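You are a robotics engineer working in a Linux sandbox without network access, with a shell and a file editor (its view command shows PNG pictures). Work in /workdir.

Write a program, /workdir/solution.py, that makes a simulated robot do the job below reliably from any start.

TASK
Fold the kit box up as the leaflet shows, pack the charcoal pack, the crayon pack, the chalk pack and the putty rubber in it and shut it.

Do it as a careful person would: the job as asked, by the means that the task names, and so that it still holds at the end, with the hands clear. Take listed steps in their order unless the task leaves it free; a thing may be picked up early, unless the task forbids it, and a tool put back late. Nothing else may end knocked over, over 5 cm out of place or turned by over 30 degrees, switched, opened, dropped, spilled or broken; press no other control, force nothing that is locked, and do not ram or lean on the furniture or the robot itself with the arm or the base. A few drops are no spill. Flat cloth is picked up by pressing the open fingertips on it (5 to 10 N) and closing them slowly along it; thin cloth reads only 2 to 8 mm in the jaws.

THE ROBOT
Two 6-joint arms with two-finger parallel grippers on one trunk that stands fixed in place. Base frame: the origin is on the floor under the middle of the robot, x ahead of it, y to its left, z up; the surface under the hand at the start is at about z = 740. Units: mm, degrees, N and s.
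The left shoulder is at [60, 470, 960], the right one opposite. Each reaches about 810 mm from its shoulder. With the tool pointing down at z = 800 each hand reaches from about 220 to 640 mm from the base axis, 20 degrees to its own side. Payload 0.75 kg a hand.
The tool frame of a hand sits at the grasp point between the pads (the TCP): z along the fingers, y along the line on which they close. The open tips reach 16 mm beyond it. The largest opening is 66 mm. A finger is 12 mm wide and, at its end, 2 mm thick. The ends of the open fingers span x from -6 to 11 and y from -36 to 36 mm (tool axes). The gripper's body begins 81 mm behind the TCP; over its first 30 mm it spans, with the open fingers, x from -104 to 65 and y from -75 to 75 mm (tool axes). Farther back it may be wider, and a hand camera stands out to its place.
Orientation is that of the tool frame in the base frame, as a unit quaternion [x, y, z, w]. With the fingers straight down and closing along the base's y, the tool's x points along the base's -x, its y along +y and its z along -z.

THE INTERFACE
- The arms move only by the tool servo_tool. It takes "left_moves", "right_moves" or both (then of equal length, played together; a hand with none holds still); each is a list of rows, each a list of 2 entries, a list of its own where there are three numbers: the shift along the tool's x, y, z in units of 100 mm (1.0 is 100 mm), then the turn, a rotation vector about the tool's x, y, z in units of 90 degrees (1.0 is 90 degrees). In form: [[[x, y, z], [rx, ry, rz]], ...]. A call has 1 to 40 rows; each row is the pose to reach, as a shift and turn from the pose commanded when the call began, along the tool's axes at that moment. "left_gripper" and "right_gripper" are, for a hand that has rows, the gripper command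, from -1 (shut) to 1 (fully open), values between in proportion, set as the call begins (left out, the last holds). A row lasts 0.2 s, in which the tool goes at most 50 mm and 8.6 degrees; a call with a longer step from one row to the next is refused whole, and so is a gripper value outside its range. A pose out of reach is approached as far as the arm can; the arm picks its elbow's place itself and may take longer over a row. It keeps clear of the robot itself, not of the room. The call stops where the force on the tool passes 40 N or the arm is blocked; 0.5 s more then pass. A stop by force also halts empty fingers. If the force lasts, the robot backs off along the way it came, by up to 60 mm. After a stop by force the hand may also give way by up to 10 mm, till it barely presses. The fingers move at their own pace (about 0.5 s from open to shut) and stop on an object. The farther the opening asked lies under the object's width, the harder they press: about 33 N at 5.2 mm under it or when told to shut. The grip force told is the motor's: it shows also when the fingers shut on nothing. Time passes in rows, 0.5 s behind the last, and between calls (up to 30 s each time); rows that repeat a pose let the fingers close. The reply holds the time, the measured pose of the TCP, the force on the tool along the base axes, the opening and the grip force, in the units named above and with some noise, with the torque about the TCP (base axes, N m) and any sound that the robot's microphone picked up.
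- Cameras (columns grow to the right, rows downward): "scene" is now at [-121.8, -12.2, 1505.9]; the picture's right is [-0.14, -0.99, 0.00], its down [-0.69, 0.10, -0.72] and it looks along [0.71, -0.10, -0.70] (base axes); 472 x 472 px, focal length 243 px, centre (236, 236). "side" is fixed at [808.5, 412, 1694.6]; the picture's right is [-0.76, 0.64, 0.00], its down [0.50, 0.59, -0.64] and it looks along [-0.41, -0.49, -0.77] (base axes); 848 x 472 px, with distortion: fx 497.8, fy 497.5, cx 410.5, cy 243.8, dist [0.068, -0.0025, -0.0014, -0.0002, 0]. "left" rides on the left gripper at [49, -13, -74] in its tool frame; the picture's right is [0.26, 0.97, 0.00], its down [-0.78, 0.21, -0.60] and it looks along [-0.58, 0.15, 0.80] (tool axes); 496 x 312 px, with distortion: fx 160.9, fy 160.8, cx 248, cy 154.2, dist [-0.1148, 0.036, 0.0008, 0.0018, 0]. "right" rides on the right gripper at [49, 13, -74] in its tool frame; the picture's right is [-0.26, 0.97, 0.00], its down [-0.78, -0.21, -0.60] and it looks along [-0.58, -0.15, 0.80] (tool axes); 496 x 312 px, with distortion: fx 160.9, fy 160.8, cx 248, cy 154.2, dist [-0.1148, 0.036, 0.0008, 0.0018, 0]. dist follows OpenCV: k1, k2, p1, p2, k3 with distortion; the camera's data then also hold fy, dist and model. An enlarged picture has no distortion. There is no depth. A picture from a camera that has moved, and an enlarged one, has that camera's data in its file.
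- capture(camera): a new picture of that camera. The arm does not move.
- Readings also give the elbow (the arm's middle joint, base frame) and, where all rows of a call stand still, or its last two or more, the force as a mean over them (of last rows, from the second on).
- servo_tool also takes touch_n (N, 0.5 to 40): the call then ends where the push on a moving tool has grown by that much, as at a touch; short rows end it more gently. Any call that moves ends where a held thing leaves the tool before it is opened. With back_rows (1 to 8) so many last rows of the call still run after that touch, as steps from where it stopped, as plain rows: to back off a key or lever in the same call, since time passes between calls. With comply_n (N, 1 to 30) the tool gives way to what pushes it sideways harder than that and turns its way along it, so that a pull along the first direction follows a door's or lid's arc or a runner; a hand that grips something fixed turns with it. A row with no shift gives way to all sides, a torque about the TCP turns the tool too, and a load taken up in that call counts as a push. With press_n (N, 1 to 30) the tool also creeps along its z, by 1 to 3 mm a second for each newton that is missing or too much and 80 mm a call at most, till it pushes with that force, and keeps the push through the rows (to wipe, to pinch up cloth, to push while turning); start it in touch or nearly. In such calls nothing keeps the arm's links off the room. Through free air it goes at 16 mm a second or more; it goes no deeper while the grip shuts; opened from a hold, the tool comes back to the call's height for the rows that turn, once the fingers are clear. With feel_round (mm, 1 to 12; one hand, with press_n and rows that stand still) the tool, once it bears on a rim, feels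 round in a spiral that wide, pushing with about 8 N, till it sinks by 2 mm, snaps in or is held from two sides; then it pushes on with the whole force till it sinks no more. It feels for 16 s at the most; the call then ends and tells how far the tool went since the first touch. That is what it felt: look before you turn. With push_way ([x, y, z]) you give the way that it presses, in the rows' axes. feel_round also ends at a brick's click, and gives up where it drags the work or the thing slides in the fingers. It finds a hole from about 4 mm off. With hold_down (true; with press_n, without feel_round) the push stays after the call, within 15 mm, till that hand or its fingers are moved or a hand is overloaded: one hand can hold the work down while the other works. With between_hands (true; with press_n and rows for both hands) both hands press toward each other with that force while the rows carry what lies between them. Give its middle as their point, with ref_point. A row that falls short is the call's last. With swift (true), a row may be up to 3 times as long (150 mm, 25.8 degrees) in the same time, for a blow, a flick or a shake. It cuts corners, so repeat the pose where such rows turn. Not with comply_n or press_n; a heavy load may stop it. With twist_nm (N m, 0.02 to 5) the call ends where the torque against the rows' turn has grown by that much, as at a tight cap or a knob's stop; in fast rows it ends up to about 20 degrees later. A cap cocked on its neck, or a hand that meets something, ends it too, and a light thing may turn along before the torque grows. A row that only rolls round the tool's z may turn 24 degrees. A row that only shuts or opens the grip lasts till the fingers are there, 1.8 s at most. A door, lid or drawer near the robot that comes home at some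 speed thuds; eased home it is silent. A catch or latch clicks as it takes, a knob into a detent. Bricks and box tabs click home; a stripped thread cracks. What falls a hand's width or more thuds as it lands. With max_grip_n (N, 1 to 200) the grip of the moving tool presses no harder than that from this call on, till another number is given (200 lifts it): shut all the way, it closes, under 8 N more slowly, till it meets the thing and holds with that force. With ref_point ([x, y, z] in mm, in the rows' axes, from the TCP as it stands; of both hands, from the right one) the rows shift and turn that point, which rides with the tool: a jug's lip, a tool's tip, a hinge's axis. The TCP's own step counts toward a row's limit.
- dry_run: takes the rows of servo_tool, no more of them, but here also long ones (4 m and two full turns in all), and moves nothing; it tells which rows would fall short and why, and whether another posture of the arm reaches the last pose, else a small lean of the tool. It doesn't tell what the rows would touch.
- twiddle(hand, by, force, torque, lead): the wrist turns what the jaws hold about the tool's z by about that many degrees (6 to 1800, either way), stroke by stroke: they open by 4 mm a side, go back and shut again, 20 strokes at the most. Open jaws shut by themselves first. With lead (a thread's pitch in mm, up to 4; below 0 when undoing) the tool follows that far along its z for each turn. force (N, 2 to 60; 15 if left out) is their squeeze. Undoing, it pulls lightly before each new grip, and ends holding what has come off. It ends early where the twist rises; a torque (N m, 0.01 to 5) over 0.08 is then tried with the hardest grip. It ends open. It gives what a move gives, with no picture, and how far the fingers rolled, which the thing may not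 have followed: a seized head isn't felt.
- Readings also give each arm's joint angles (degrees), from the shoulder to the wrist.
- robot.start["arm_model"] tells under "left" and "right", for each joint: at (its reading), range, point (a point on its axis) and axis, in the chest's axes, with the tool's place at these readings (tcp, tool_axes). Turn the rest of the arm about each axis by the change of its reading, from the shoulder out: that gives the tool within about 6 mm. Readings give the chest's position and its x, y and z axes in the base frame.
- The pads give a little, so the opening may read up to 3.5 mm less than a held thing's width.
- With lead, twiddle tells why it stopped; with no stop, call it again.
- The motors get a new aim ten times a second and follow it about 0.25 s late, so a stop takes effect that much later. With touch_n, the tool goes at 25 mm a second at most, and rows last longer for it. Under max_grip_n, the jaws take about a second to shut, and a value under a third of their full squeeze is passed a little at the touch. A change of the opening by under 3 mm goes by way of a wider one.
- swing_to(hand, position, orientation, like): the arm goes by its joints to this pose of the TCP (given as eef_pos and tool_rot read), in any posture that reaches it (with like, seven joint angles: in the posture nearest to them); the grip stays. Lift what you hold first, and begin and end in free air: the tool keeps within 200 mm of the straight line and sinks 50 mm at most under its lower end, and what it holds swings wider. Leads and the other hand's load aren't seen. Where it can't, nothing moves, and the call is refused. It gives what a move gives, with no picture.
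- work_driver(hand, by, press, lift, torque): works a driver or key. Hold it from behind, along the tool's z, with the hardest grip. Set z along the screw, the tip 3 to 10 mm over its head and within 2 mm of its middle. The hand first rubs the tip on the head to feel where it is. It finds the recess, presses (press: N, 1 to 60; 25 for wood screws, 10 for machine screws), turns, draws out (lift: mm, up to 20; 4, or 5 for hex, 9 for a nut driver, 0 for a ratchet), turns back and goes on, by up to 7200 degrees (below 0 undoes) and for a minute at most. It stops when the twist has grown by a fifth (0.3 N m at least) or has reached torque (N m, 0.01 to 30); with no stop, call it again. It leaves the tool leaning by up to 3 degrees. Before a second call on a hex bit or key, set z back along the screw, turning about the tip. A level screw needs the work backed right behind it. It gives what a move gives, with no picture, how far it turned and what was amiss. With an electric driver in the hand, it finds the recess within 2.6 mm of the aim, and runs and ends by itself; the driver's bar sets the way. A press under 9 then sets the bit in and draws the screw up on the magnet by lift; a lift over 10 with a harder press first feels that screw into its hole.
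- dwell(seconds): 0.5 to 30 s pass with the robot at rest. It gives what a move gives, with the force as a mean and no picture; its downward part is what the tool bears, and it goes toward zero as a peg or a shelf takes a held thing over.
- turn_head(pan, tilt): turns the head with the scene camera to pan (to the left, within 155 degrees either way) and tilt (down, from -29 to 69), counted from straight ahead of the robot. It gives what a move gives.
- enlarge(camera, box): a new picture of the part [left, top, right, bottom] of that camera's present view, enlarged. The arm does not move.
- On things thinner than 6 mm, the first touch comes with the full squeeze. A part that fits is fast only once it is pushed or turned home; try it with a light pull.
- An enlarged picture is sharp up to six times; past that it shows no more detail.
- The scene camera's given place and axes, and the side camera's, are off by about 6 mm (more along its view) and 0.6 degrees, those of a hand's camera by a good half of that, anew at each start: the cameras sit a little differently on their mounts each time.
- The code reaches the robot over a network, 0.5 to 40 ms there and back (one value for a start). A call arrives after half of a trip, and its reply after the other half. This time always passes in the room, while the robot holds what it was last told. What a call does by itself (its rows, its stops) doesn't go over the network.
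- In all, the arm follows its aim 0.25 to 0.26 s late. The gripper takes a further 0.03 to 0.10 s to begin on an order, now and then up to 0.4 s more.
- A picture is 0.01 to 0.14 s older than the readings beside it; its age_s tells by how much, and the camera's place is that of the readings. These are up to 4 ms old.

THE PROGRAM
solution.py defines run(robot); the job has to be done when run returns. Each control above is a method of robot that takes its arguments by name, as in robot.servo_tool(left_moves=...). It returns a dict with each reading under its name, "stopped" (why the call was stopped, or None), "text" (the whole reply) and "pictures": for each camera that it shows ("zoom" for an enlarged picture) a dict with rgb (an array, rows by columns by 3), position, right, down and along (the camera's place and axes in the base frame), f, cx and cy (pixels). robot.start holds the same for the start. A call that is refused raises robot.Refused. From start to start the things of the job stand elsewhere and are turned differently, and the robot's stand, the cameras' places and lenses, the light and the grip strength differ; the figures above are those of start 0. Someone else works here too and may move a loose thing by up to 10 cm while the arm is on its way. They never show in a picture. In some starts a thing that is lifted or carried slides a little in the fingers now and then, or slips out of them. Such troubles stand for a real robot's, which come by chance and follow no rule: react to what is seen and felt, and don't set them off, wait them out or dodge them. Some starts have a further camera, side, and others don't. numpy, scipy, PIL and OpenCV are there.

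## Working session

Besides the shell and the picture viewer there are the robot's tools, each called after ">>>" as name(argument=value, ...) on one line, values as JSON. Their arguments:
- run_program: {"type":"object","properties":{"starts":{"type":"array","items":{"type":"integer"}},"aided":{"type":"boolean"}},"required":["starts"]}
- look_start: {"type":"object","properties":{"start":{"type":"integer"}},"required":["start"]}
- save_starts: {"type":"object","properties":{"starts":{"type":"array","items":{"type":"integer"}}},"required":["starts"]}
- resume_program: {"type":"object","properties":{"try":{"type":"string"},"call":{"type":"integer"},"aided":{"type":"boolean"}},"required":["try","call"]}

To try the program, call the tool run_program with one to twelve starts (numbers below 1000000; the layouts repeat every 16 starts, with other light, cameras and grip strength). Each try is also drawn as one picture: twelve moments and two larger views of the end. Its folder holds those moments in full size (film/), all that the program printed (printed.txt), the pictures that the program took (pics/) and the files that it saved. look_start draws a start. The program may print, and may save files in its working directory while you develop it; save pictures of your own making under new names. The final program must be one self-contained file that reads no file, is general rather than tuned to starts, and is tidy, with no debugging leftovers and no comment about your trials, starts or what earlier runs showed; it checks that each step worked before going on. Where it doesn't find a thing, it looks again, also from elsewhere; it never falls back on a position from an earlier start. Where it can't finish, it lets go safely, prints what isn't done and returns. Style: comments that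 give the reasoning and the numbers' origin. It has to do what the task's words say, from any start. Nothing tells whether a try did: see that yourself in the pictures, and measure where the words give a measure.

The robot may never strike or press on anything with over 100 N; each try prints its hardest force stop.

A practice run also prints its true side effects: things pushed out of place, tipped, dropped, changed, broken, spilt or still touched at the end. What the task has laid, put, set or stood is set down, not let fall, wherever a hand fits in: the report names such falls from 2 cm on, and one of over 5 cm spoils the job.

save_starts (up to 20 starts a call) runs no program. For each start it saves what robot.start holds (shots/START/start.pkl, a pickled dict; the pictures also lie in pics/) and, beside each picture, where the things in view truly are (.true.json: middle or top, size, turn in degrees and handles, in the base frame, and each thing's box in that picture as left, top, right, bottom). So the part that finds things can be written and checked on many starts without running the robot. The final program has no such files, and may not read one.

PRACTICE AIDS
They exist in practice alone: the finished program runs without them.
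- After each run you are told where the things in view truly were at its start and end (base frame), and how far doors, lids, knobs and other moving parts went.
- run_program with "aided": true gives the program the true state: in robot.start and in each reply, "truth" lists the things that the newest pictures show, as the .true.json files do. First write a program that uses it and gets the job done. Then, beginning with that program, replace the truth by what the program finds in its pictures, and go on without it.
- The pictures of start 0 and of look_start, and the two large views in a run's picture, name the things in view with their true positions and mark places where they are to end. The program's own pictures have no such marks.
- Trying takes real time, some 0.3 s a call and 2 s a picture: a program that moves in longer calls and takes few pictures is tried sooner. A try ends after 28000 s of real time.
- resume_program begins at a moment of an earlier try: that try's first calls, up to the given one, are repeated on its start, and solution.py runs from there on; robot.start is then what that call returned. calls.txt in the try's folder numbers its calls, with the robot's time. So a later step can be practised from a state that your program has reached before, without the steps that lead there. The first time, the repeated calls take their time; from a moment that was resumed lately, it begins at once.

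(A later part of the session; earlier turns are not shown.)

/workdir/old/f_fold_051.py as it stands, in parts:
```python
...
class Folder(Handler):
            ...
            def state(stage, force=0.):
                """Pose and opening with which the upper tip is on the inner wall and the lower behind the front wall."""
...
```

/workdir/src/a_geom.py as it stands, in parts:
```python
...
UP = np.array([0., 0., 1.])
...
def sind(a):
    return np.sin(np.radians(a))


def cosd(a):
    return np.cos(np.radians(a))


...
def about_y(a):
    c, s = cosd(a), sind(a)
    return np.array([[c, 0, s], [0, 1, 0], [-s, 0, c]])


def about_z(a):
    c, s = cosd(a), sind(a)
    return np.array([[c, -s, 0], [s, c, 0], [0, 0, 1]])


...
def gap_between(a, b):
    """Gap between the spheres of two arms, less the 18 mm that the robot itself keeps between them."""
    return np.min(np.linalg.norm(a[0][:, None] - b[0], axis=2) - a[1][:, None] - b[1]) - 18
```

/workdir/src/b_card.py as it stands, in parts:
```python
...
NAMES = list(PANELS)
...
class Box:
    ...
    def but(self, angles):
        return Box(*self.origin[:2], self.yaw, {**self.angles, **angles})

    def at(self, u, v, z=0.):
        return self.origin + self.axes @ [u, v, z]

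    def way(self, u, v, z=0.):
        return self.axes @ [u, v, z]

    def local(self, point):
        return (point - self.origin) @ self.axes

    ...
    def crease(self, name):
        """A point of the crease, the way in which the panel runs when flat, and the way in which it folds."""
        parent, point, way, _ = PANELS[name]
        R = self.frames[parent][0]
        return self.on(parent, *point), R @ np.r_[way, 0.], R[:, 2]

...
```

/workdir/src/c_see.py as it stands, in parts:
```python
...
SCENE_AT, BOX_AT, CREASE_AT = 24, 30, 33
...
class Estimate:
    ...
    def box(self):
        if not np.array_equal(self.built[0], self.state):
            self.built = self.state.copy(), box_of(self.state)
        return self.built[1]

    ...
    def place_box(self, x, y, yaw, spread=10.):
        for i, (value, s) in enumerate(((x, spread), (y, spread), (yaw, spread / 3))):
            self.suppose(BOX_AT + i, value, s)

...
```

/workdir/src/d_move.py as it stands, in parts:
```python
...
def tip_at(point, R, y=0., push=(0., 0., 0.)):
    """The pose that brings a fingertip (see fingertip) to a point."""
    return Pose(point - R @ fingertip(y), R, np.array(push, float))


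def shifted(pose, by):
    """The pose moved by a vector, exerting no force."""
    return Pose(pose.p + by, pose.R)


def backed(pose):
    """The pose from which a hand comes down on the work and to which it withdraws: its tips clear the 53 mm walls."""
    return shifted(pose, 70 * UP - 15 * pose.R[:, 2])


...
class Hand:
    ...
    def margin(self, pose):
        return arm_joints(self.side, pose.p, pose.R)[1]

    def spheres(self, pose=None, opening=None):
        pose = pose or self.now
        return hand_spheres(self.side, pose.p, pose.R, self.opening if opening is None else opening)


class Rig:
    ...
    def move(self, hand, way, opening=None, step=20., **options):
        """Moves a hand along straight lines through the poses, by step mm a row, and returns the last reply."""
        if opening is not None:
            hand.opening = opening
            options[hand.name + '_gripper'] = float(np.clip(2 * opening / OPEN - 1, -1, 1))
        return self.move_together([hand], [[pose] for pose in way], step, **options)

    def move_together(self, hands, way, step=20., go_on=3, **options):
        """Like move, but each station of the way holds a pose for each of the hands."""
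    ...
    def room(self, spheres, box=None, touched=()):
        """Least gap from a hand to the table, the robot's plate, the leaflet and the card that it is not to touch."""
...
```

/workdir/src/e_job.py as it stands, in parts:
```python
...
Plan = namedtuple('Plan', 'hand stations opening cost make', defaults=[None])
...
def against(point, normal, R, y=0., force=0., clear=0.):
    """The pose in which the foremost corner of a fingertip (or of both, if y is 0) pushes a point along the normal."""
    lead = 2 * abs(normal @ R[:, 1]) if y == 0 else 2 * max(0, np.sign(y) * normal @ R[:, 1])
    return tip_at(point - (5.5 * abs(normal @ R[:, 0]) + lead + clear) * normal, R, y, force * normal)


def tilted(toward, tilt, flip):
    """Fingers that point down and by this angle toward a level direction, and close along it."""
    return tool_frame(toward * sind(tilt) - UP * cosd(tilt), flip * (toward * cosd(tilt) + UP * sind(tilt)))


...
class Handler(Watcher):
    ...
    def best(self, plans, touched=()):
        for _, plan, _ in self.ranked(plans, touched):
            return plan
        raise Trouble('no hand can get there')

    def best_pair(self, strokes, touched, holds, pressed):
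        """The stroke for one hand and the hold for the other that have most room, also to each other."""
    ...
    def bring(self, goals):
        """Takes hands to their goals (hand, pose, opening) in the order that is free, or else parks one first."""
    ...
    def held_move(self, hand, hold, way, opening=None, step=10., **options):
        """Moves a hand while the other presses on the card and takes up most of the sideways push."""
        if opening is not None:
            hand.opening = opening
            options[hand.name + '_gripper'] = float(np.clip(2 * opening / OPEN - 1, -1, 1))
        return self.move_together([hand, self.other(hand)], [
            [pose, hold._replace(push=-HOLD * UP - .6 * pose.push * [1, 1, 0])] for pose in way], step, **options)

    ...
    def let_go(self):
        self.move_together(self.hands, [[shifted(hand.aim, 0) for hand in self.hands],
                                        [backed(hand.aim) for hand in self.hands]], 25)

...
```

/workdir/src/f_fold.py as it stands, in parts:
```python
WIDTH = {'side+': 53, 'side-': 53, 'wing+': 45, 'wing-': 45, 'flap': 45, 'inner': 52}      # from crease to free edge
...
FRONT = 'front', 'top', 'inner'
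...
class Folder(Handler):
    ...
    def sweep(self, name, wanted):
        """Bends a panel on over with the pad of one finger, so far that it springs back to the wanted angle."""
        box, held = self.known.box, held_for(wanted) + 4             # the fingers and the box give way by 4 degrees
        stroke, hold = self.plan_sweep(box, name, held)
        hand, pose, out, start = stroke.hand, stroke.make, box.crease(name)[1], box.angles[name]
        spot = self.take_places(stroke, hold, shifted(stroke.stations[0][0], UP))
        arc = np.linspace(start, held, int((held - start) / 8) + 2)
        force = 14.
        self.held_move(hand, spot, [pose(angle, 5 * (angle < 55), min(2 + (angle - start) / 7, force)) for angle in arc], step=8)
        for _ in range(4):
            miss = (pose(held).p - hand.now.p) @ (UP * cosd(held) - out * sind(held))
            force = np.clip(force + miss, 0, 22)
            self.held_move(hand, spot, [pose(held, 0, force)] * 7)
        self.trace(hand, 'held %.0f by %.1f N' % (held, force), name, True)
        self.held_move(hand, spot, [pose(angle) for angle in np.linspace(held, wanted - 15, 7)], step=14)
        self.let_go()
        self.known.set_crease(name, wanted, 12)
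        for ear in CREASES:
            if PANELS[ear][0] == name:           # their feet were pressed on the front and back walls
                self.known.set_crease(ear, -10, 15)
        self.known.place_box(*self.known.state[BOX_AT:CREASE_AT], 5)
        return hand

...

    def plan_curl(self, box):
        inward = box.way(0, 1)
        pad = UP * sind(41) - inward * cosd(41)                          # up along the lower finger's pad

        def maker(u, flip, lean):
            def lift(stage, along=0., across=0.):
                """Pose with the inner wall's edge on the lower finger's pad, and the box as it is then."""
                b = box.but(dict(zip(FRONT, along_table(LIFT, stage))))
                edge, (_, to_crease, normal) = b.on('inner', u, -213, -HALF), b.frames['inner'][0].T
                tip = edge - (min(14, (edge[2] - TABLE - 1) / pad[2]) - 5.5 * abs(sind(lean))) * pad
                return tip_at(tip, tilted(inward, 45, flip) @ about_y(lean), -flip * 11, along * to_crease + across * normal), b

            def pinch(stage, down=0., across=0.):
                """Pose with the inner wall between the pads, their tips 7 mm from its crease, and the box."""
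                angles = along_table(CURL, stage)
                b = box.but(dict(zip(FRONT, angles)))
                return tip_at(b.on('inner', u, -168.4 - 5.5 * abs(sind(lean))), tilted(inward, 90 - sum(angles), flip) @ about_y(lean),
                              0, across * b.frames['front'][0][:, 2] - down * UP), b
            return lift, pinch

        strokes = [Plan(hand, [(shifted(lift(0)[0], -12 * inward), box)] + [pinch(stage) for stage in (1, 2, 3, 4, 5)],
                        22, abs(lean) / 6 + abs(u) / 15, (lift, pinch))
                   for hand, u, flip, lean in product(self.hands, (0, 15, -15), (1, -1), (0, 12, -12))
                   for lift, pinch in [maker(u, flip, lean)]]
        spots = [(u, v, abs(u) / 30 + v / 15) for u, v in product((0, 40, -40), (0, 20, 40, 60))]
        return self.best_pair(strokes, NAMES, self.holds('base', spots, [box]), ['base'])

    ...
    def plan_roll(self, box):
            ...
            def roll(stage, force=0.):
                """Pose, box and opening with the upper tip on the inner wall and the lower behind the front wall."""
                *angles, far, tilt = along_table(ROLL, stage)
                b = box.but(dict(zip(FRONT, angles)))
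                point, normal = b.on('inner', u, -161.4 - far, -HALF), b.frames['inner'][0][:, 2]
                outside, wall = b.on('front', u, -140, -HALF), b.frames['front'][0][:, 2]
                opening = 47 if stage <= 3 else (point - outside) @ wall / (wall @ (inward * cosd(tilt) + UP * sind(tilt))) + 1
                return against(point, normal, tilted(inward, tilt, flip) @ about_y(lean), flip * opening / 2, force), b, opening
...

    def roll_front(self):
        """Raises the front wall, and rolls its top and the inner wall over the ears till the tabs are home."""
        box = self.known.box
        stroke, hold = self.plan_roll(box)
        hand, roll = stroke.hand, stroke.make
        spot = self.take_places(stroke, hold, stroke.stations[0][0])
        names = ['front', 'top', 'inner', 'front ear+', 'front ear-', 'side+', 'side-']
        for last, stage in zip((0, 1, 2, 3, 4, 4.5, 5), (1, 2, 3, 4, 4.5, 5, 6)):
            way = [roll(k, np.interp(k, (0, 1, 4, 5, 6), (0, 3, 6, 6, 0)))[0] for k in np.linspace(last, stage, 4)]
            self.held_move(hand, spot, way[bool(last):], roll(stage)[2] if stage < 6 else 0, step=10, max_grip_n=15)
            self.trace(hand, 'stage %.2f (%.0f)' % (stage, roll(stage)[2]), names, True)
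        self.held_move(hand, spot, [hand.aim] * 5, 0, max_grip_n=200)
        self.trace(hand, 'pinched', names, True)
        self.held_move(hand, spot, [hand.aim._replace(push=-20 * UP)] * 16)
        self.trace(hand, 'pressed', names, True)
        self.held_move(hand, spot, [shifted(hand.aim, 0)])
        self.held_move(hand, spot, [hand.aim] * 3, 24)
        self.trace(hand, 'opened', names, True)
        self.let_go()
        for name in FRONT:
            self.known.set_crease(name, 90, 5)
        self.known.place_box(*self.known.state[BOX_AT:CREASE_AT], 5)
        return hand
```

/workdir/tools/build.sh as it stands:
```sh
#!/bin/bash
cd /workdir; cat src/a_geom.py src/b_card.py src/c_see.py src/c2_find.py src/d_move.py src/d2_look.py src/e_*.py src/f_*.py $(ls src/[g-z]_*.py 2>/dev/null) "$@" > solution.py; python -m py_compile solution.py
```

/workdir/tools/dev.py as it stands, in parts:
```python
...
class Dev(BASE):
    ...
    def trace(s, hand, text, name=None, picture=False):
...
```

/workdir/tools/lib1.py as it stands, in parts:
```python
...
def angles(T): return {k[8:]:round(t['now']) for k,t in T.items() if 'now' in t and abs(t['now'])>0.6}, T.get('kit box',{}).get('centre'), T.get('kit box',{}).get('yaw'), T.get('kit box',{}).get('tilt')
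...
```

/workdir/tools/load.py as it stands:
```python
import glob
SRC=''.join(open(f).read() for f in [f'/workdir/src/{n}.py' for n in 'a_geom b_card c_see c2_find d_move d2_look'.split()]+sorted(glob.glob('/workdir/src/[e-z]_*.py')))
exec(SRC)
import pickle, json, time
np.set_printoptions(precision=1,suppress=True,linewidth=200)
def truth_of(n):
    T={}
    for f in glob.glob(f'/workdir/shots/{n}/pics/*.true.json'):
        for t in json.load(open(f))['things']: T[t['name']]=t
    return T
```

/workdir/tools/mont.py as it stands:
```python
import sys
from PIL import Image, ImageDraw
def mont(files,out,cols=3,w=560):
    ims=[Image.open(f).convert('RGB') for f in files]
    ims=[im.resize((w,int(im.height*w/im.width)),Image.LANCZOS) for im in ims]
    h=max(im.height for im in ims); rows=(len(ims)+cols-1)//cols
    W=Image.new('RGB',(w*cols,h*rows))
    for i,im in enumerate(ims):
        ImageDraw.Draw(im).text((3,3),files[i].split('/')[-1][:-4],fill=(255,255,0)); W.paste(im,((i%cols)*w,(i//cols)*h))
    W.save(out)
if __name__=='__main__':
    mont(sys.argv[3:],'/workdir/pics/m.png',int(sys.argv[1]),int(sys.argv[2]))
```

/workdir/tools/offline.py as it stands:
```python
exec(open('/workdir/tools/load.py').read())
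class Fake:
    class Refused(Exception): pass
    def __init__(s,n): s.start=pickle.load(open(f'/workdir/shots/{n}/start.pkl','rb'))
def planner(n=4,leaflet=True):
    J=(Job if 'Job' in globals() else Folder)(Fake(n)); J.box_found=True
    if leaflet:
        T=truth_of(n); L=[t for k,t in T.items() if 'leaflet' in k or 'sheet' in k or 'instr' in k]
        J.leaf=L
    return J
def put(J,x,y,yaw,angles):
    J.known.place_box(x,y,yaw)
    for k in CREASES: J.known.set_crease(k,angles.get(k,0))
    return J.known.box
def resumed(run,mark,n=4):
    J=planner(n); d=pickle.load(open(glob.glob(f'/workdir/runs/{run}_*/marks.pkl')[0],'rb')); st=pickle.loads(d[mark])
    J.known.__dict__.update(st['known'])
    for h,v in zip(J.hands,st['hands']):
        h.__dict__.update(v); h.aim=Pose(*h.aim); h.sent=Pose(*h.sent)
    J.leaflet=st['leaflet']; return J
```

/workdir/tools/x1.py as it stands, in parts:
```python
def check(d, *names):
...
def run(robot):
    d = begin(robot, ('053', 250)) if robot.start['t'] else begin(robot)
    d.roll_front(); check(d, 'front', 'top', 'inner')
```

View /workdir/pics/m.png

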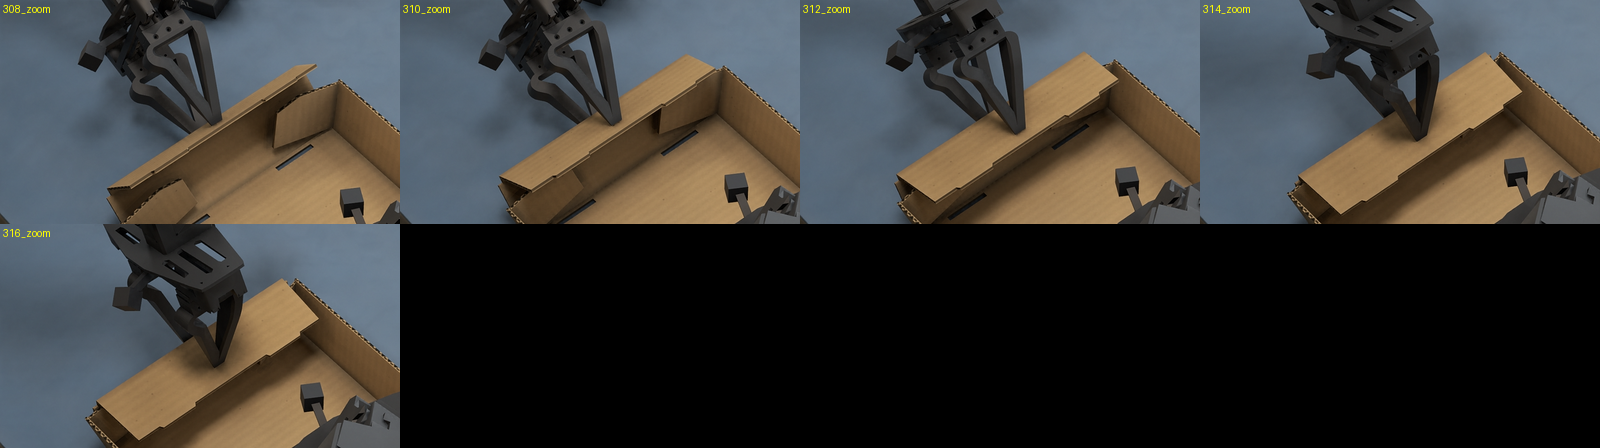

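```bash
cd /workdir; python - <<'E'
s=open('src/f_fold.py').read()
a=s.index('    def plan_curl')
s=s[:a]+'''    def plan_square(self, box):
        def plans(name):
            hinge, out, _ = box.crease(name)
            away = (WIDTH[name] * max(cosd(box.angles[name]), 0) + 14) * out
            for hand, v, tilt, flip, lean in product(self.hands, (0, 50, -50), (0, 12), (1, -1), (0, 20, -20)):
                # The finger's back slopes by 22 degrees, and meets the wall's top edge 15 mm over the tip.
                point = hinge + v * np.cross(UP, out) + 38 * UP + (15 * sind(22 - tilt) - 5) * out
                pose = against(point, -out, tilted(-out, tilt, flip) @ about_y(lean))
                yield Plan(hand, [(pose, box), (shifted(pose, away), box)], 0, abs(v) / 30 + abs(lean) / 10)

        return self.best_pair(plans('side+'), NAMES, plans('side-'), NAMES)

    def square_sides(self):
        """Pushes both sides upright at once.  A crease has some 8 degrees of play, which folding the ears takes up
        outward; then the ears stand too high for the front to be rolled over them."""
        plans = self.plan_square(self.known.box)
        hands, (inner, outer) = [plan.hand for plan in plans], zip(*([pose for pose, _ in plan.stations] for plan in plans))
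        self.bring([(hand, backed(pose), 0) for hand, pose in zip(hands, outer)])
        self.move_together(hands, [outer], 18)
        self.move_together(hands, [inner] * 4, 6)
        for hand in hands: self.trace(hand, 'squared', ['side+', 'side-'], True)
        self.move_together(hands, [outer, [backed(pose) for pose in outer]])
        self.known.place_box(*self.known.state[BOX_AT:CREASE_AT], 5)

'''+s[a:]
open('src/f_fold.py','w').write(s)
s=open('tools/x1.py').read()
s=s.replace("    d.roll_front(); check","    d.square_sides(); check(d, 'side+', 'side-')\n    d.roll_front(); check")
open('tools/x1.py','w').write(s)
E
cat > /tmp/b.py <<'E'
exec(open('tools/offline.py').read())
J=resumed('053',250); box=J.known.box
t=time.time()
for p in J.plan_square(box): print(p.hand.name,p.cost,box.local(p.stations[0][0].p),p.stations[0][0].R[:,2]@box.axes*100,[p.hand.margin(q) for q,_ in p.stations],[J.room(p.hand.spheres(q,0),box,NAMES) for q,_ in p.stations])
print(time.time()-t)
E
python /tmp/b.py; tools/build.sh tools/dev.py tools/x1.py
```

```text
right 2.0 [99.1  7.8 53.7] [  0.  -34.2 -94. ] [np.float64(12.817516708067652), np.float64(16.89978809809986)] [np.float64(42.135519788323265), np.float64(33.62833514063479)]
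left 3.666666666666667 [-99.1 -57.8  53.7] [ -0.   34.2 -94. ] [np.float64(20.991339574716164), np.float64(15.37686331131969)] [np.float64(19.438083207937737), np.float64(24.96739679329854)]
0.07763791084289551
```

>>> resume_program(try="053_start4", call=250, aided=true)

```text
start 4: the program ran to its end; ended at 519 s after 39 calls; force stops 0; side effects: none; picture: runs/058_start4/film.png
truly, at the start (base frame, mm): kit box middle [412.0, 35.0, 741.0], turned -165.0 degrees; charcoal pack middle [512.0, 430.0, 749.0], turned -65.0 degrees; kit box inside top [413.0, 33.0, 743.0], turned -165.0 degrees; crayon pack middle [650.0, 365.0, 748.0], turned 138.0 degrees; chalk pack middle [631.0, -557.0, 750.0], turned 45.0 degrees; putty rubber middle [500.0, -499.0, 749.0], turned 42.0 degrees; kit box front wall middle [378.0, 158.0, 741.0], turned to -0.0 degrees (shut 90.0, open 0.0); kit box wall top middle [370.0, 187.0, 741.0], turned to -0.0 degrees (shut 90.0, open 0.0); kit box right lid wing middle [371.0, -241.0, 741.0], turned to 0.0 degrees (shut 90.0, open 0.0); kit box right back ear middle [328.0, -121.0, 741.0], turned to 0.0 degrees (shut 90.0, open 0.0); kit box inner wall middle [362.0, 215.0, 741.0], turned to 0.0 degrees (shut 90.0, open 0.0); kit box lid middle [479.0, -207.0, 741.0], turned to 0.0 degrees (shut 90.0, open 0.0); kit box left front ear middle [497.0, 190.0, 741.0], turned to -0.0 degrees (shut 90.0, open 0.0); kit box back wall middle [447.0, -89.0, 741.0], turned to -0.0 degrees (shut 90.0, open 0.0); kit box right front ear middle [260.0, 125.0, 741.0], turned to -0.0 degrees (shut 90.0, open 0.0); kit box left side middle [531.0, 68.0, 741.0], turned to 0.0 degrees (shut 90.0, open 0.0)
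truly, at the end (base frame, mm): kit box middle [429.0, 91.0, 742.0], turned -179.0 degrees; charcoal pack middle [512.0, 430.0, 749.0], turned -65.0 degrees; kit box inside top [429.0, 89.0, 743.0], turned -179.0 degrees; crayon pack middle [650.0, 365.0, 748.0], turned 138.0 degrees; chalk pack middle [631.0, -557.0, 750.0], turned 45.0 degrees; putty rubber middle [500.0, -499.0, 749.0], turned 42.0 degrees; kit box inner wall middle [427.0, 202.0, 799.0], turned to 77.5 degrees (shut 90.0, open 0.0); kit box wall top middle [426.0, 226.0, 787.0], turned to 30.7 degrees (shut 90.0, open 0.0); kit box front wall middle [426.0, 209.0, 763.0], turned to 52.0 degrees (shut 90.0, open 0.0); kit box left front ear middle [497.0, 193.0, 771.0], turned to 85.5 degrees (shut 90.0, open 0.0); kit box left back ear middle [501.0, -9.0, 771.0], turned to 83.7 degrees (shut 90.0, open 0.0); kit box right back ear middle [360.0, -12.0, 771.0], turned to 83.4 degrees (shut 90.0, open 0.0); kit box right front ear middle [356.0, 190.0, 771.0], turned to 86.1 degrees (shut 90.0, open 0.0); kit box back wall middle [431.0, -37.0, 741.0], turned to -0.0 degrees (shut 90.0, open 0.0); kit box left side middle [528.0, 93.0, 768.0], turned to 84.0 degrees (shut 90.0, open 0.0); kit box right side middle [329.0, 89.0, 768.0], turned to 83.1 degrees (shut 90.0, open 0.0)
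truly, parts that move: kit box front wall turns from 90 (shut) to 0 (open) degrees: -0 at the start, -0 to 90.5 on the way, 52 at the end; kit box wall top turns from 90 (shut) to 0 (open) degrees: -0 at the start, -0 to 59.7 on the way, 30.7 at the end; kit box right lid wing turns from 90 (shut) to 0 (open) degrees: 0 at the start, 0 to 0 on the way, 0 at the end; kit box right back ear turns from 90 (shut) to 0 (open) degrees: 0 at the start, 0 to 83.7 on the way, 83.4 at the end; kit box inner wall turns from 90 (shut) to 0 (open) degrees: 0 at the start, 0 to 133.4 on the way, 77.5 at the end; kit box lid turns from 90 (shut) to 0 (open) degrees: 0 at the start, 0 to 0 on the way, -0 at the end; kit box left front ear turns from 90 (shut) to 0 (open) degrees: -0 at the start, -0 to 90 on the way, 85.5 at the end; kit box back wall turns from 90 (shut) to 0 (open) degrees: -0 at the start, -0 to 0.1 on the way, -0 at the end
```

```bash
cd /workdir; cat runs/058_start4/trace.txt | cut -c1-260; ls runs/058_start4/pics/*zoom.png | wc -l; python tools/mont.py 4 400 runs/058_start4/pics/*zoom.png
```

```text
[255] r squared: err [ 4.3 -0.4  1.6] F [10.9 15.9  3.7] w 0.0 g 17.0 side+=92.0 side-=92.0 box [430.0, 95.0, 742.0] -179.0 0
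[256] l squared: err [-5.  -2.   0.6] F [-15.1   5.6  -3.2] w 0.0 g 18.1 side+=92.0 side-=92.0 box [430.0, 95.0, 742.0] -179.0 0
[260] update True box [428.4  96.1] -178.2 true [430.0, 95.0] -179.0 tilt 0 | side+ 83/83 | side- 85/84 | front ear+ 86/86 | front ear- 85/85 | back ear+ 83/84 | back ear- 86/84 | front 42/41 | top 2/1 | inner 64/64
== MARK 260 t=486 real=28 side+
[266] l stage 1.00 (47): err [-2.4 -3.  -3.2] F [ 5.5 -3.8  4.3] w 47.0 g 0.1 front=55.0 top=1.9 inner=82.4 front ear+=86.0 front ear-=85.4 side+=83.0 side-=84.0 box [430.0, 95.0, 741.0] -179.0 0
[268] l stage 2.00 (47): err [-2.2 -3.8 -3.6] F [ 2.4 -3.1 -4.7] w 46.9 g 0.4 front=64.4 top=2.8 inner=86.7 front ear+=86.0 front ear-=85.4 side+=83.0 side-=84.0 box [430.0, 95.0, 741.0] -179.0 0
[270] l stage 3.00 (47): err [-2.1 -4.6 -4.5] F [ 0.9 -2.9 -3.6] w 46.9 g 0.3 front=75.7 top=3.2 inner=91.1 front ear+=87.0 front ear-=87.2 side+=82.8 side-=83.6 box [430.0, 95.0, 741.0] -179.0 0
[272] l stage 4.00 (37): err [-2.4 -2.  -1.2] F [ 7.3 -3.9  6.5] w 37.6 g 1.3 front=85.3 top=5.7 inner=112.0 front ear+=88.9 front ear-=88.9 side+=84.6 side-=84.6 box [430.0, 96.0, 741.0] -179.0 0
[274] l stage 4.50 (32): err [-2.1 -1.2 -1.2] F [ 3.4 -1.6  5.8] w 32.8 g 2.3 front=88.9 top=7.5 inner=127.5 front ear+=89.5 front ear-=89.5 side+=86.8 side-=86.8 box [430.0, 96.0, 741.0] -179.0 0
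[276] l stage 5.00 (24): err [-2.   1.1  2.4] F [ 5.9 -1.8  6.3] w 25.2 g 2.2 front=90.5 top=12.2 inner=133.4 front ear+=89.9 front ear-=89.9 side+=87.4 side-=87.4 box [430.0, 96.0, 741.0] -179.0 0
[278] l stage 6.00 (11): err [-2.5  4.5 12.3] F [ 9.  -4.7 18.3] w 20.3 g 12.4 front=90.5 top=22.0 inner=131.4 front ear+=89.9 front ear-=89.9 side+=87.7 side-=87.7 box [430.0, 97.0, 741.0] -179.0 0
[280] l pinched: err [-2.4  1.   7.8] F [11.5 -9.5 15.3] w 13.4 g 22.3 front=90.5 top=42.8 inner=126.6 front ear+=89.9 front ear-=89.9 side+=88.2 side-=88.2 box [430.0, 97.0, 741.0] -179.0 0
[282] l pressed: err [-2.7 -1.2  3.8] F [ 7.4 -6.1 25.4] w 8.4 g 22.6 front=90.5 top=59.6 inner=119.9 front ear+=90.0 front ear-=90.0 side+=88.4 side-=88.4 box [430.0, 97.0, 741.0] -179.0 0
[285] l opened: err [-1.8  0.8  1.4] F [ 2.3 -2.2  3.2] w 24.4 g 0.7 front=89.5 top=49.0 inner=115.5 front ear+=89.6 front ear-=89.6 side+=88.2 side-=88.2 box [430.0, 97.0, 741.0] -179.0 0
[289] update True box [427.   93.3] -178.7 true [429.0, 91.0] -179.0 tilt 0 | side+ 84/83 | side- 85/84 | front ear+ 86/86 | front ear- 86/86 | back ear+ 83/83 | back ear- 84/84 | front 53/52 | top 31/31 | inner 77/78
== MARK 289 t=519 real=99 front
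14
```

```bash
cd /workdir; python - <<'E'
s=open('src/f_fold.py').read()
a=s.index('    def roll_front')
s=s[:a]+'''    def plan_press(self, box, hand, pinch):
        """How a hand can press on the rolled wall with the back of a finger, beside the other one's pinch."""
        box, plans = box.but(dict.fromkeys(FRONT, 90)), []
        for u, tilt, swing, flip in product((-75, -55, 55, 75), (45, 55), (0, 20, -20, 35, -35), (1, -1)):
            toward = about_z(swing) @ box.way(0, -1)
            pose = tip_at(box.at(u, -95, 58) + 10 * toward + (2 - 10 * sind(68 - tilt)) * UP, tilted(toward, tilt, flip))
            gap = min(gap_between(hand.spheres(each, 0), pinch) for each in (pose, shifted(pose, 20 * UP)))
            if gap > 2:
                plans.append(Plan(hand, [(pose, box)], 0, abs(u) / 15 + abs(swing) / 15 - min(gap, 20) / 2))
        return self.best(plans, FRONT)

'''+s[a:]
a=s.index("        self.held_move(hand, spot, [hand.aim._replace(push=-20"); b=s.index("        self.let_go()",a)
s=s[:a]+'''        self.move(hand, [shifted(hand.now, 0)])
        other = hold.hand
        top = self.plan_press(box, other, hand.spheres(opening=10)).stations[0][0]
        self.move(other, [spot, backed(spot), shifted(top, 18 * UP - 25 * top.R[:, 2] * [1, 1, 0]), shifted(top, 12 * UP), top])
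        self.trace(other, 'on top', names, True)
        for force in (8, 16, 22, 28):
            self.move(other, [top._replace(push=-force * UP)] * 8)
            self.trace(other, 'pressed %d' % force, names, True)
        self.move(hand, [hand.aim] * 3, 24)
        self.trace(hand, 'opened', names, True)
        self.move(other, [top, shifted(top, 15 * UP)])
        self.trace(hand, 'unpressed', names, True)
'''+s[b:]
s=s.replace("self.trace(hand, 'stage %.2f (%.0f)' % (stage, roll(stage)[2]), names, True)","self.trace(hand, 'stage %.2f (%.0f)' % (stage, roll(stage)[2]), names, stage > 5)")
open('src/f_fold.py','w').write(s)
s=open('tools/x1.py').read()
s=s.replace("    d.square_sides(); check(d, 'side+', 'side-')\n","").replace("('053', 250)","('058', 260)")
open('tools/x1.py','w').write(s)
E
cat > /tmp/b.py <<'E'
exec(open('tools/offline.py').read())
J=resumed('058',260); box=J.known.box
st,ho=J.plan_roll(box); print(st.hand.name, st.cost, ho.cost, box.local(ho.stations[0][0].p))
pinch=st.hand.spheres(st.make(6)[0],10)
p=J.plan_press(box,ho.hand,pinch)
print(p.hand.name,p.cost,box.local(p.stations[0][0].p),p.stations[0][0].R[:,2]@box.axes*100,[p.hand.margin(q) for q,_ in p.stations],[J.room(p.hand.spheres(q,0),b,FRONT) for q,b in p.stations], gap_between(pinch,p.hand.spheres(p.stations[0][0],0)))
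E
python /tmp/b.py; tools/build.sh tools/dev.py tools/x1.py
```

```text
left 0.0 3.3333333333333335 [ 0.3 41.2 17.8]Traceback (most recent call last):
  File "/tmp/b.py", line 5, in <module>
    p=J.plan_press(box,ho.hand,pinch)
  File "<string>", line 1329, in plan_press
  File "<string>", line 957, in best
Trouble: no hand can get there
```

```bash
cd /workdir; ls; wc -l src/*.py tools/*.py; cat tools/x1.py; cat tools/dev.py
```

```text
__pycache__
log.pkl
old
pics
runs
shots
solution.py
src
start0
states.pkl
tools
views.pkl
   157 src/a_geom.py
   127 src/b_card.py
    56 src/c2_find.py
   228 src/c_see.py
    99 src/d2_look.py
   223 src/d_move.py
   155 src/e_job.py
   315 src/f_fold.py
    21 tools/common.py
   126 tools/dev.py
     5 tools/drawfit.py
    12 tools/e1.py
    14 tools/e10.py
    19 tools/e2.py
    21 tools/e3.py
    31 tools/e4.py
    29 tools/e5.py
    21 tools/e6.py
    42 tools/e7.py
    23 tools/e8.py
    19 tools/e9.py
    32 tools/feas.py
    22 tools/fitarm.py
    31 tools/fitj.py
    17 tools/fitviews.py
   127 tools/lib0.py
   167 tools/lib1.py
    10 tools/load.py
    48 tools/mock.py
    60 tools/mock2.py
    12 tools/mont.py
    20 tools/offline.py
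   121 tools/vis.py
    31 tools/x1.py
    12 tools/x2.py
    10 tools/x3.py
    14 tools/x4.py
  2477 total
def check(d, *names):
    n = d.n
    for k in names:
        if (d.true_angle(k) or (0, 0))[1] <= n:
            d.peek(np.mean([d.known.box.on(k, *c) for c in PANELS[k][3]], 0), 60)
    views = [d.picture(k.name) for k in d.hands]
    d.sync_truth(*[k for k in CREASES if (d.true_angle(k) or (0, 0))[1] > n and (k in names or abs(d.true_angle(k)[0]) > 2)])
    t = d.truth['kit box']
    if np.linalg.norm(d.known.box.origin[:2] - t['centre'][:2]) > 8: d.known.place_box(*t['centre'][:2], t['yaw'], 3)
    if not d.update(views, (12, 8, 5, 3)): d.update(d.survey(d.hands[1], [d.known.box.at(0, 100)], 2), (20, 12, 8, 5, 3))
    d.mark(names[0])

def shift(d, *place):
    d.drag(*place); d.overview(); d.update([d.close_up(d.known.box.edges()[0])] + d.survey(d.hands[1], [d.known.box.at(0, 100)], 2), (20, 12, 8, 5, 3)); d.mark('moved')

def crack(d, name):
    for _ in range(3):
        d.crack(name); check(d, name)
        if d.known.box.angles[name] > 4: return
    raise Trouble('no crack')

def panel(d, name, wanted):
    crack(d, name); d.sweep(name, wanted); check(d, name, *[k for k in CREASES if PANELS[k][0] == name])

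def ear(d, name, wanted):
    d.fold_ear(name, wanted); check(d, name, PANELS[name][0])

@quiet
def run(robot):
    d = begin(robot, ('058', 260)) if robot.start['t'] else begin(robot)
    d.roll_front(); check(d, 'front', 'top', 'inner')
# ---- development only
import pickle, time, os
np.set_printoptions(precision=1, suppress=True, linewidth=200)
TRUE_NAMES = {'side+': 'right side', 'side-': 'left side', 'front ear+': 'right front ear', 'front ear-': 'left front ear',
              'back ear+': 'right back ear', 'back ear-': 'left back ear', 'front': 'front wall', 'top': 'wall top',
              'inner': 'inner wall', 'back': 'back wall', 'lid': 'lid', 'wing+': 'right lid wing', 'wing-': 'left lid wing', 'flap': 'lid flap'}
BASE = Job if 'Job' in globals() else Folder


class Dev(BASE):
    def __init__(s, robot, resume=None):
        s.n = 0; s.truth = {}; s.t = 0; s.marks = {}; s.log = []
        if resume:
            run, mark = resume
            import glob
            d = pickle.load(open(glob.glob(f'/workdir/runs/{run}_*/marks.pkl')[0] if '_' not in run else f'/workdir/runs/{run}/marks.pkl', 'rb'))
            s.marks = {k: v for k, v in d.items() if k <= mark}; st = pickle.loads(d[mark])
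            s.robot = robot; s.known = Estimate(); s.known.__dict__.update(st.pop('known'))
            s.hands = Hand('left', s.known), Hand('right', s.known)
            for h, v in zip(s.hands, st.pop('hands')):
                h.__dict__.update(v); h.aim = Pose(*h.aim); h.sent = Pose(*h.sent)
            s.last_view = {}
            for k, v in st.pop('last_view').items():
                s.last_view[k] = View.__new__(View); s.last_view[k].__dict__.update(v)
            s.__dict__.update(st); s.n = mark
        else:
            super().__init__(robot); s.take(robot.start)
        s.t0 = time.time()

    def mark(s, text=''):
        st = {k: v for k, v in s.__dict__.items() if k not in ('robot', 'marks', 'log', 't0')}
        st['known'] = dict(s.known.__dict__, built=(None, None))
        st['hands'] = [{k: tuple(v) if k in ('aim', 'sent') else v for k, v in h.__dict__.items() if k != 'known'} for h in s.hands]
        st['last_view'] = {k: {a: b for a, b in v.__dict__.items() if a not in ('rgb', 'warmth', 'green', 'light')} for k, v in s.last_view.items()}
        s.marks[s.n] = pickle.dumps(st); pickle.dump(s.marks, open('marks.pkl', 'wb')); pickle.dump(s.log, open('log.pkl', 'wb'))
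        print(f'== MARK {s.n} t={s.t:.0f} real={time.time()-s.t0:.0f} {text}')

    def take(s, r):
        s.t = r.get('t', s.t); s.grasp = {k: r.get(k + '_grasp_force', getattr(s, 'grasp', {}).get(k)) for k in ('left', 'right')}
        for t in r.get('truth') or []: s.truth[t['name']] = dict(t, n=s.n)
        extra = [l for l in r['text'].split('\n') if not l.startswith(('t:', 'left_', 'right_', 'chest', 'head', 'stops so')) and 'joints allow' not in l and l.strip()]
        if extra and s.n and not r.get('pictures') and not r.get('stopped'): print('TEXT', s.n, extra)
        if 'left_eef_pos' in r and s.n:
            for h in s.hands: s.log.append((s.n, h.side, h.read, tuple(getattr(s, 'sending', {}).get(h.name, h.sent)), h.force, r[h.name + '_moment'], h.aim.push))
        if r.get('stopped'): print('STOP', s.n, r['stopped'])

    def call(s, control, **kw):
        s.n += 1; s.sending = {}
        for h in s.hands:
            if control == 'servo_tool' and h.name + '_moves' in kw:
                t, w = kw[h.name + '_moves'][-1]; s.sending[h.name] = (h.sent.p + h.sent.R @ t * 100, h.sent.R @ turn(np.array(w) * 90))
        try: r = super().call(control, **kw)
        except s.robot.Refused as e:
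            print('REFUSED', s.n, control, str(e)[:150]); raise
        s.take(r); return r

    def view_of(s, camera, picture):
        v = super().view_of(camera, picture); v.n = s.n; v.source = picture; return v

    def update(s, views, reaches):
        rec = dict(n=s.n, state=s.known.state.copy(), cov=s.known.cov.copy(), reaches=reaches, truth=dict(s.truth),
                   views=[(v.camera, v.source, v.joints, v.spheres) for v in views])
        ok = super().update(views, reaches)
        rec['after'] = s.known.state.copy(); pickle.dump(rec, open(f'look{s.n:04d}.pkl', 'wb'))
        s.compare('update %s' % ok, views[0].n); return ok

    def true_angle(s, name):
        t = s.truth.get('kit box ' + TRUE_NAMES[name]); return t and (t['now'], t['n'])

    def compare(s, text, since=0):
        b = s.known.box; t = s.truth.get('kit box'); out = f'[{s.n}] {text} box {b.origin[:2]} {b.yaw:.1f}'
        if t: out += f" true {t['centre'][:2]} {t['yaw']} tilt {t['tilt']}"
        for k in CREASES:
            a = s.true_angle(k); a = a[0] if a and a[1] >= since else None
            if abs(b.angles[k]) > 1.5 and a is not None or (a is not None and abs(a) > 1.5): out += f' | {k} {b.angles[k]:.0f}/{a:.0f}'
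        print(out)

    def peek(s, point, half=90, cam='side'):
        if cam == 'side' and not hasattr(s, 'side'):
            s.side = None
        c = s.side if cam == 'side' and s.side else None
        if c is None: return s.close_up(np.array([point - half, point + half]))
        d = point - c['position']; z = d @ c['along']; u = c['cx'] + c['f'] * (d @ c['right']) / z; v = c['cy'] + c['f'] * (d @ c['down']) / z
        k = c['f'] * half / z; H, W = c['shape']
        s.call('enlarge', camera='side', box=[int(max(0, u - k * W / H)), int(max(0, v - k)), int(min(W, u + k * W / H)), int(min(H, v + k))])

    def zoom(s, hand, point, half=16):
        pic = s.call('capture', camera=hand.name)['pictures'][hand.name]
        v = s.view_of(hand.name, pic); eye, axes = v.pose(s.known.state)
        uv = cv2.projectPoints(((point - eye) @ axes)[None], np.zeros(3), np.zeros(3), np.array([[pic['f'], 0, pic['cx']], [0, pic['fy'], pic['cy']], [0, 0, 1]]), np.array(pic['dist'], float))[0].ravel()
        k = pic['f'] * half / ((point - eye) @ axes[:, 2])
        s.call('enlarge', camera=hand.name, box=[int(np.clip(x, 0, m)) for x, m in zip(np.r_[uv - [1.6 * k, k], uv + [1.6 * k, k]], (496, 312) * 2)])

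    def trace(s, hand, text, name=None, picture=False):
        b = s.known.box; now = hand.now; extra = ''
        if picture or PEEK:
            s.peek(now.p)
            for k in ([name] if isinstance(name, str) else name or []):
                a = s.true_angle(k); extra += f' {k}={a[0]:.1f}' if a and a[1] == s.n else f' {k}=?'
            t = s.truth.get('kit box')
            if t and t['n'] == s.n: extra += f" box {t['centre']} {t['yaw']} {t['tilt']}"
        print(f'[{s.n}] {hand.name[0]} {text}: err', (now.p - hand.aim.p) @ b.axes, 'F', hand.force @ b.axes, f'w {hand.width} g {s.grasp[hand.name]}' + extra)

    def sync_truth(s, *names):
        for k in names:
            a = s.true_angle(k)
            if a: s.known.set_crease(k, a[0], 3)

PEEK = False
def begin(robot, resume=None):
    d = Dev(robot, resume)
    c = robot.start.get('pictures', {}).get('side')
    if c and not resume: d.side = dict({k: np.array(v) for k, v in c.items() if k != 'rgb'}, shape=c['rgb'].shape[:2])
    return d


def quiet(f):
    """keeps the reply short: the print-out goes to a file"""
    def run(robot):
        import sys, traceback
        out = sys.stdout; sys.stdout = open('trace.txt', 'w', buffering=1)
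        try: f(robot)
        except BaseException:
            tb = traceback.format_exc(); print(tb); sys.stdout = out; print(tb[-100:])
        sys.stdout = out
    return run
```

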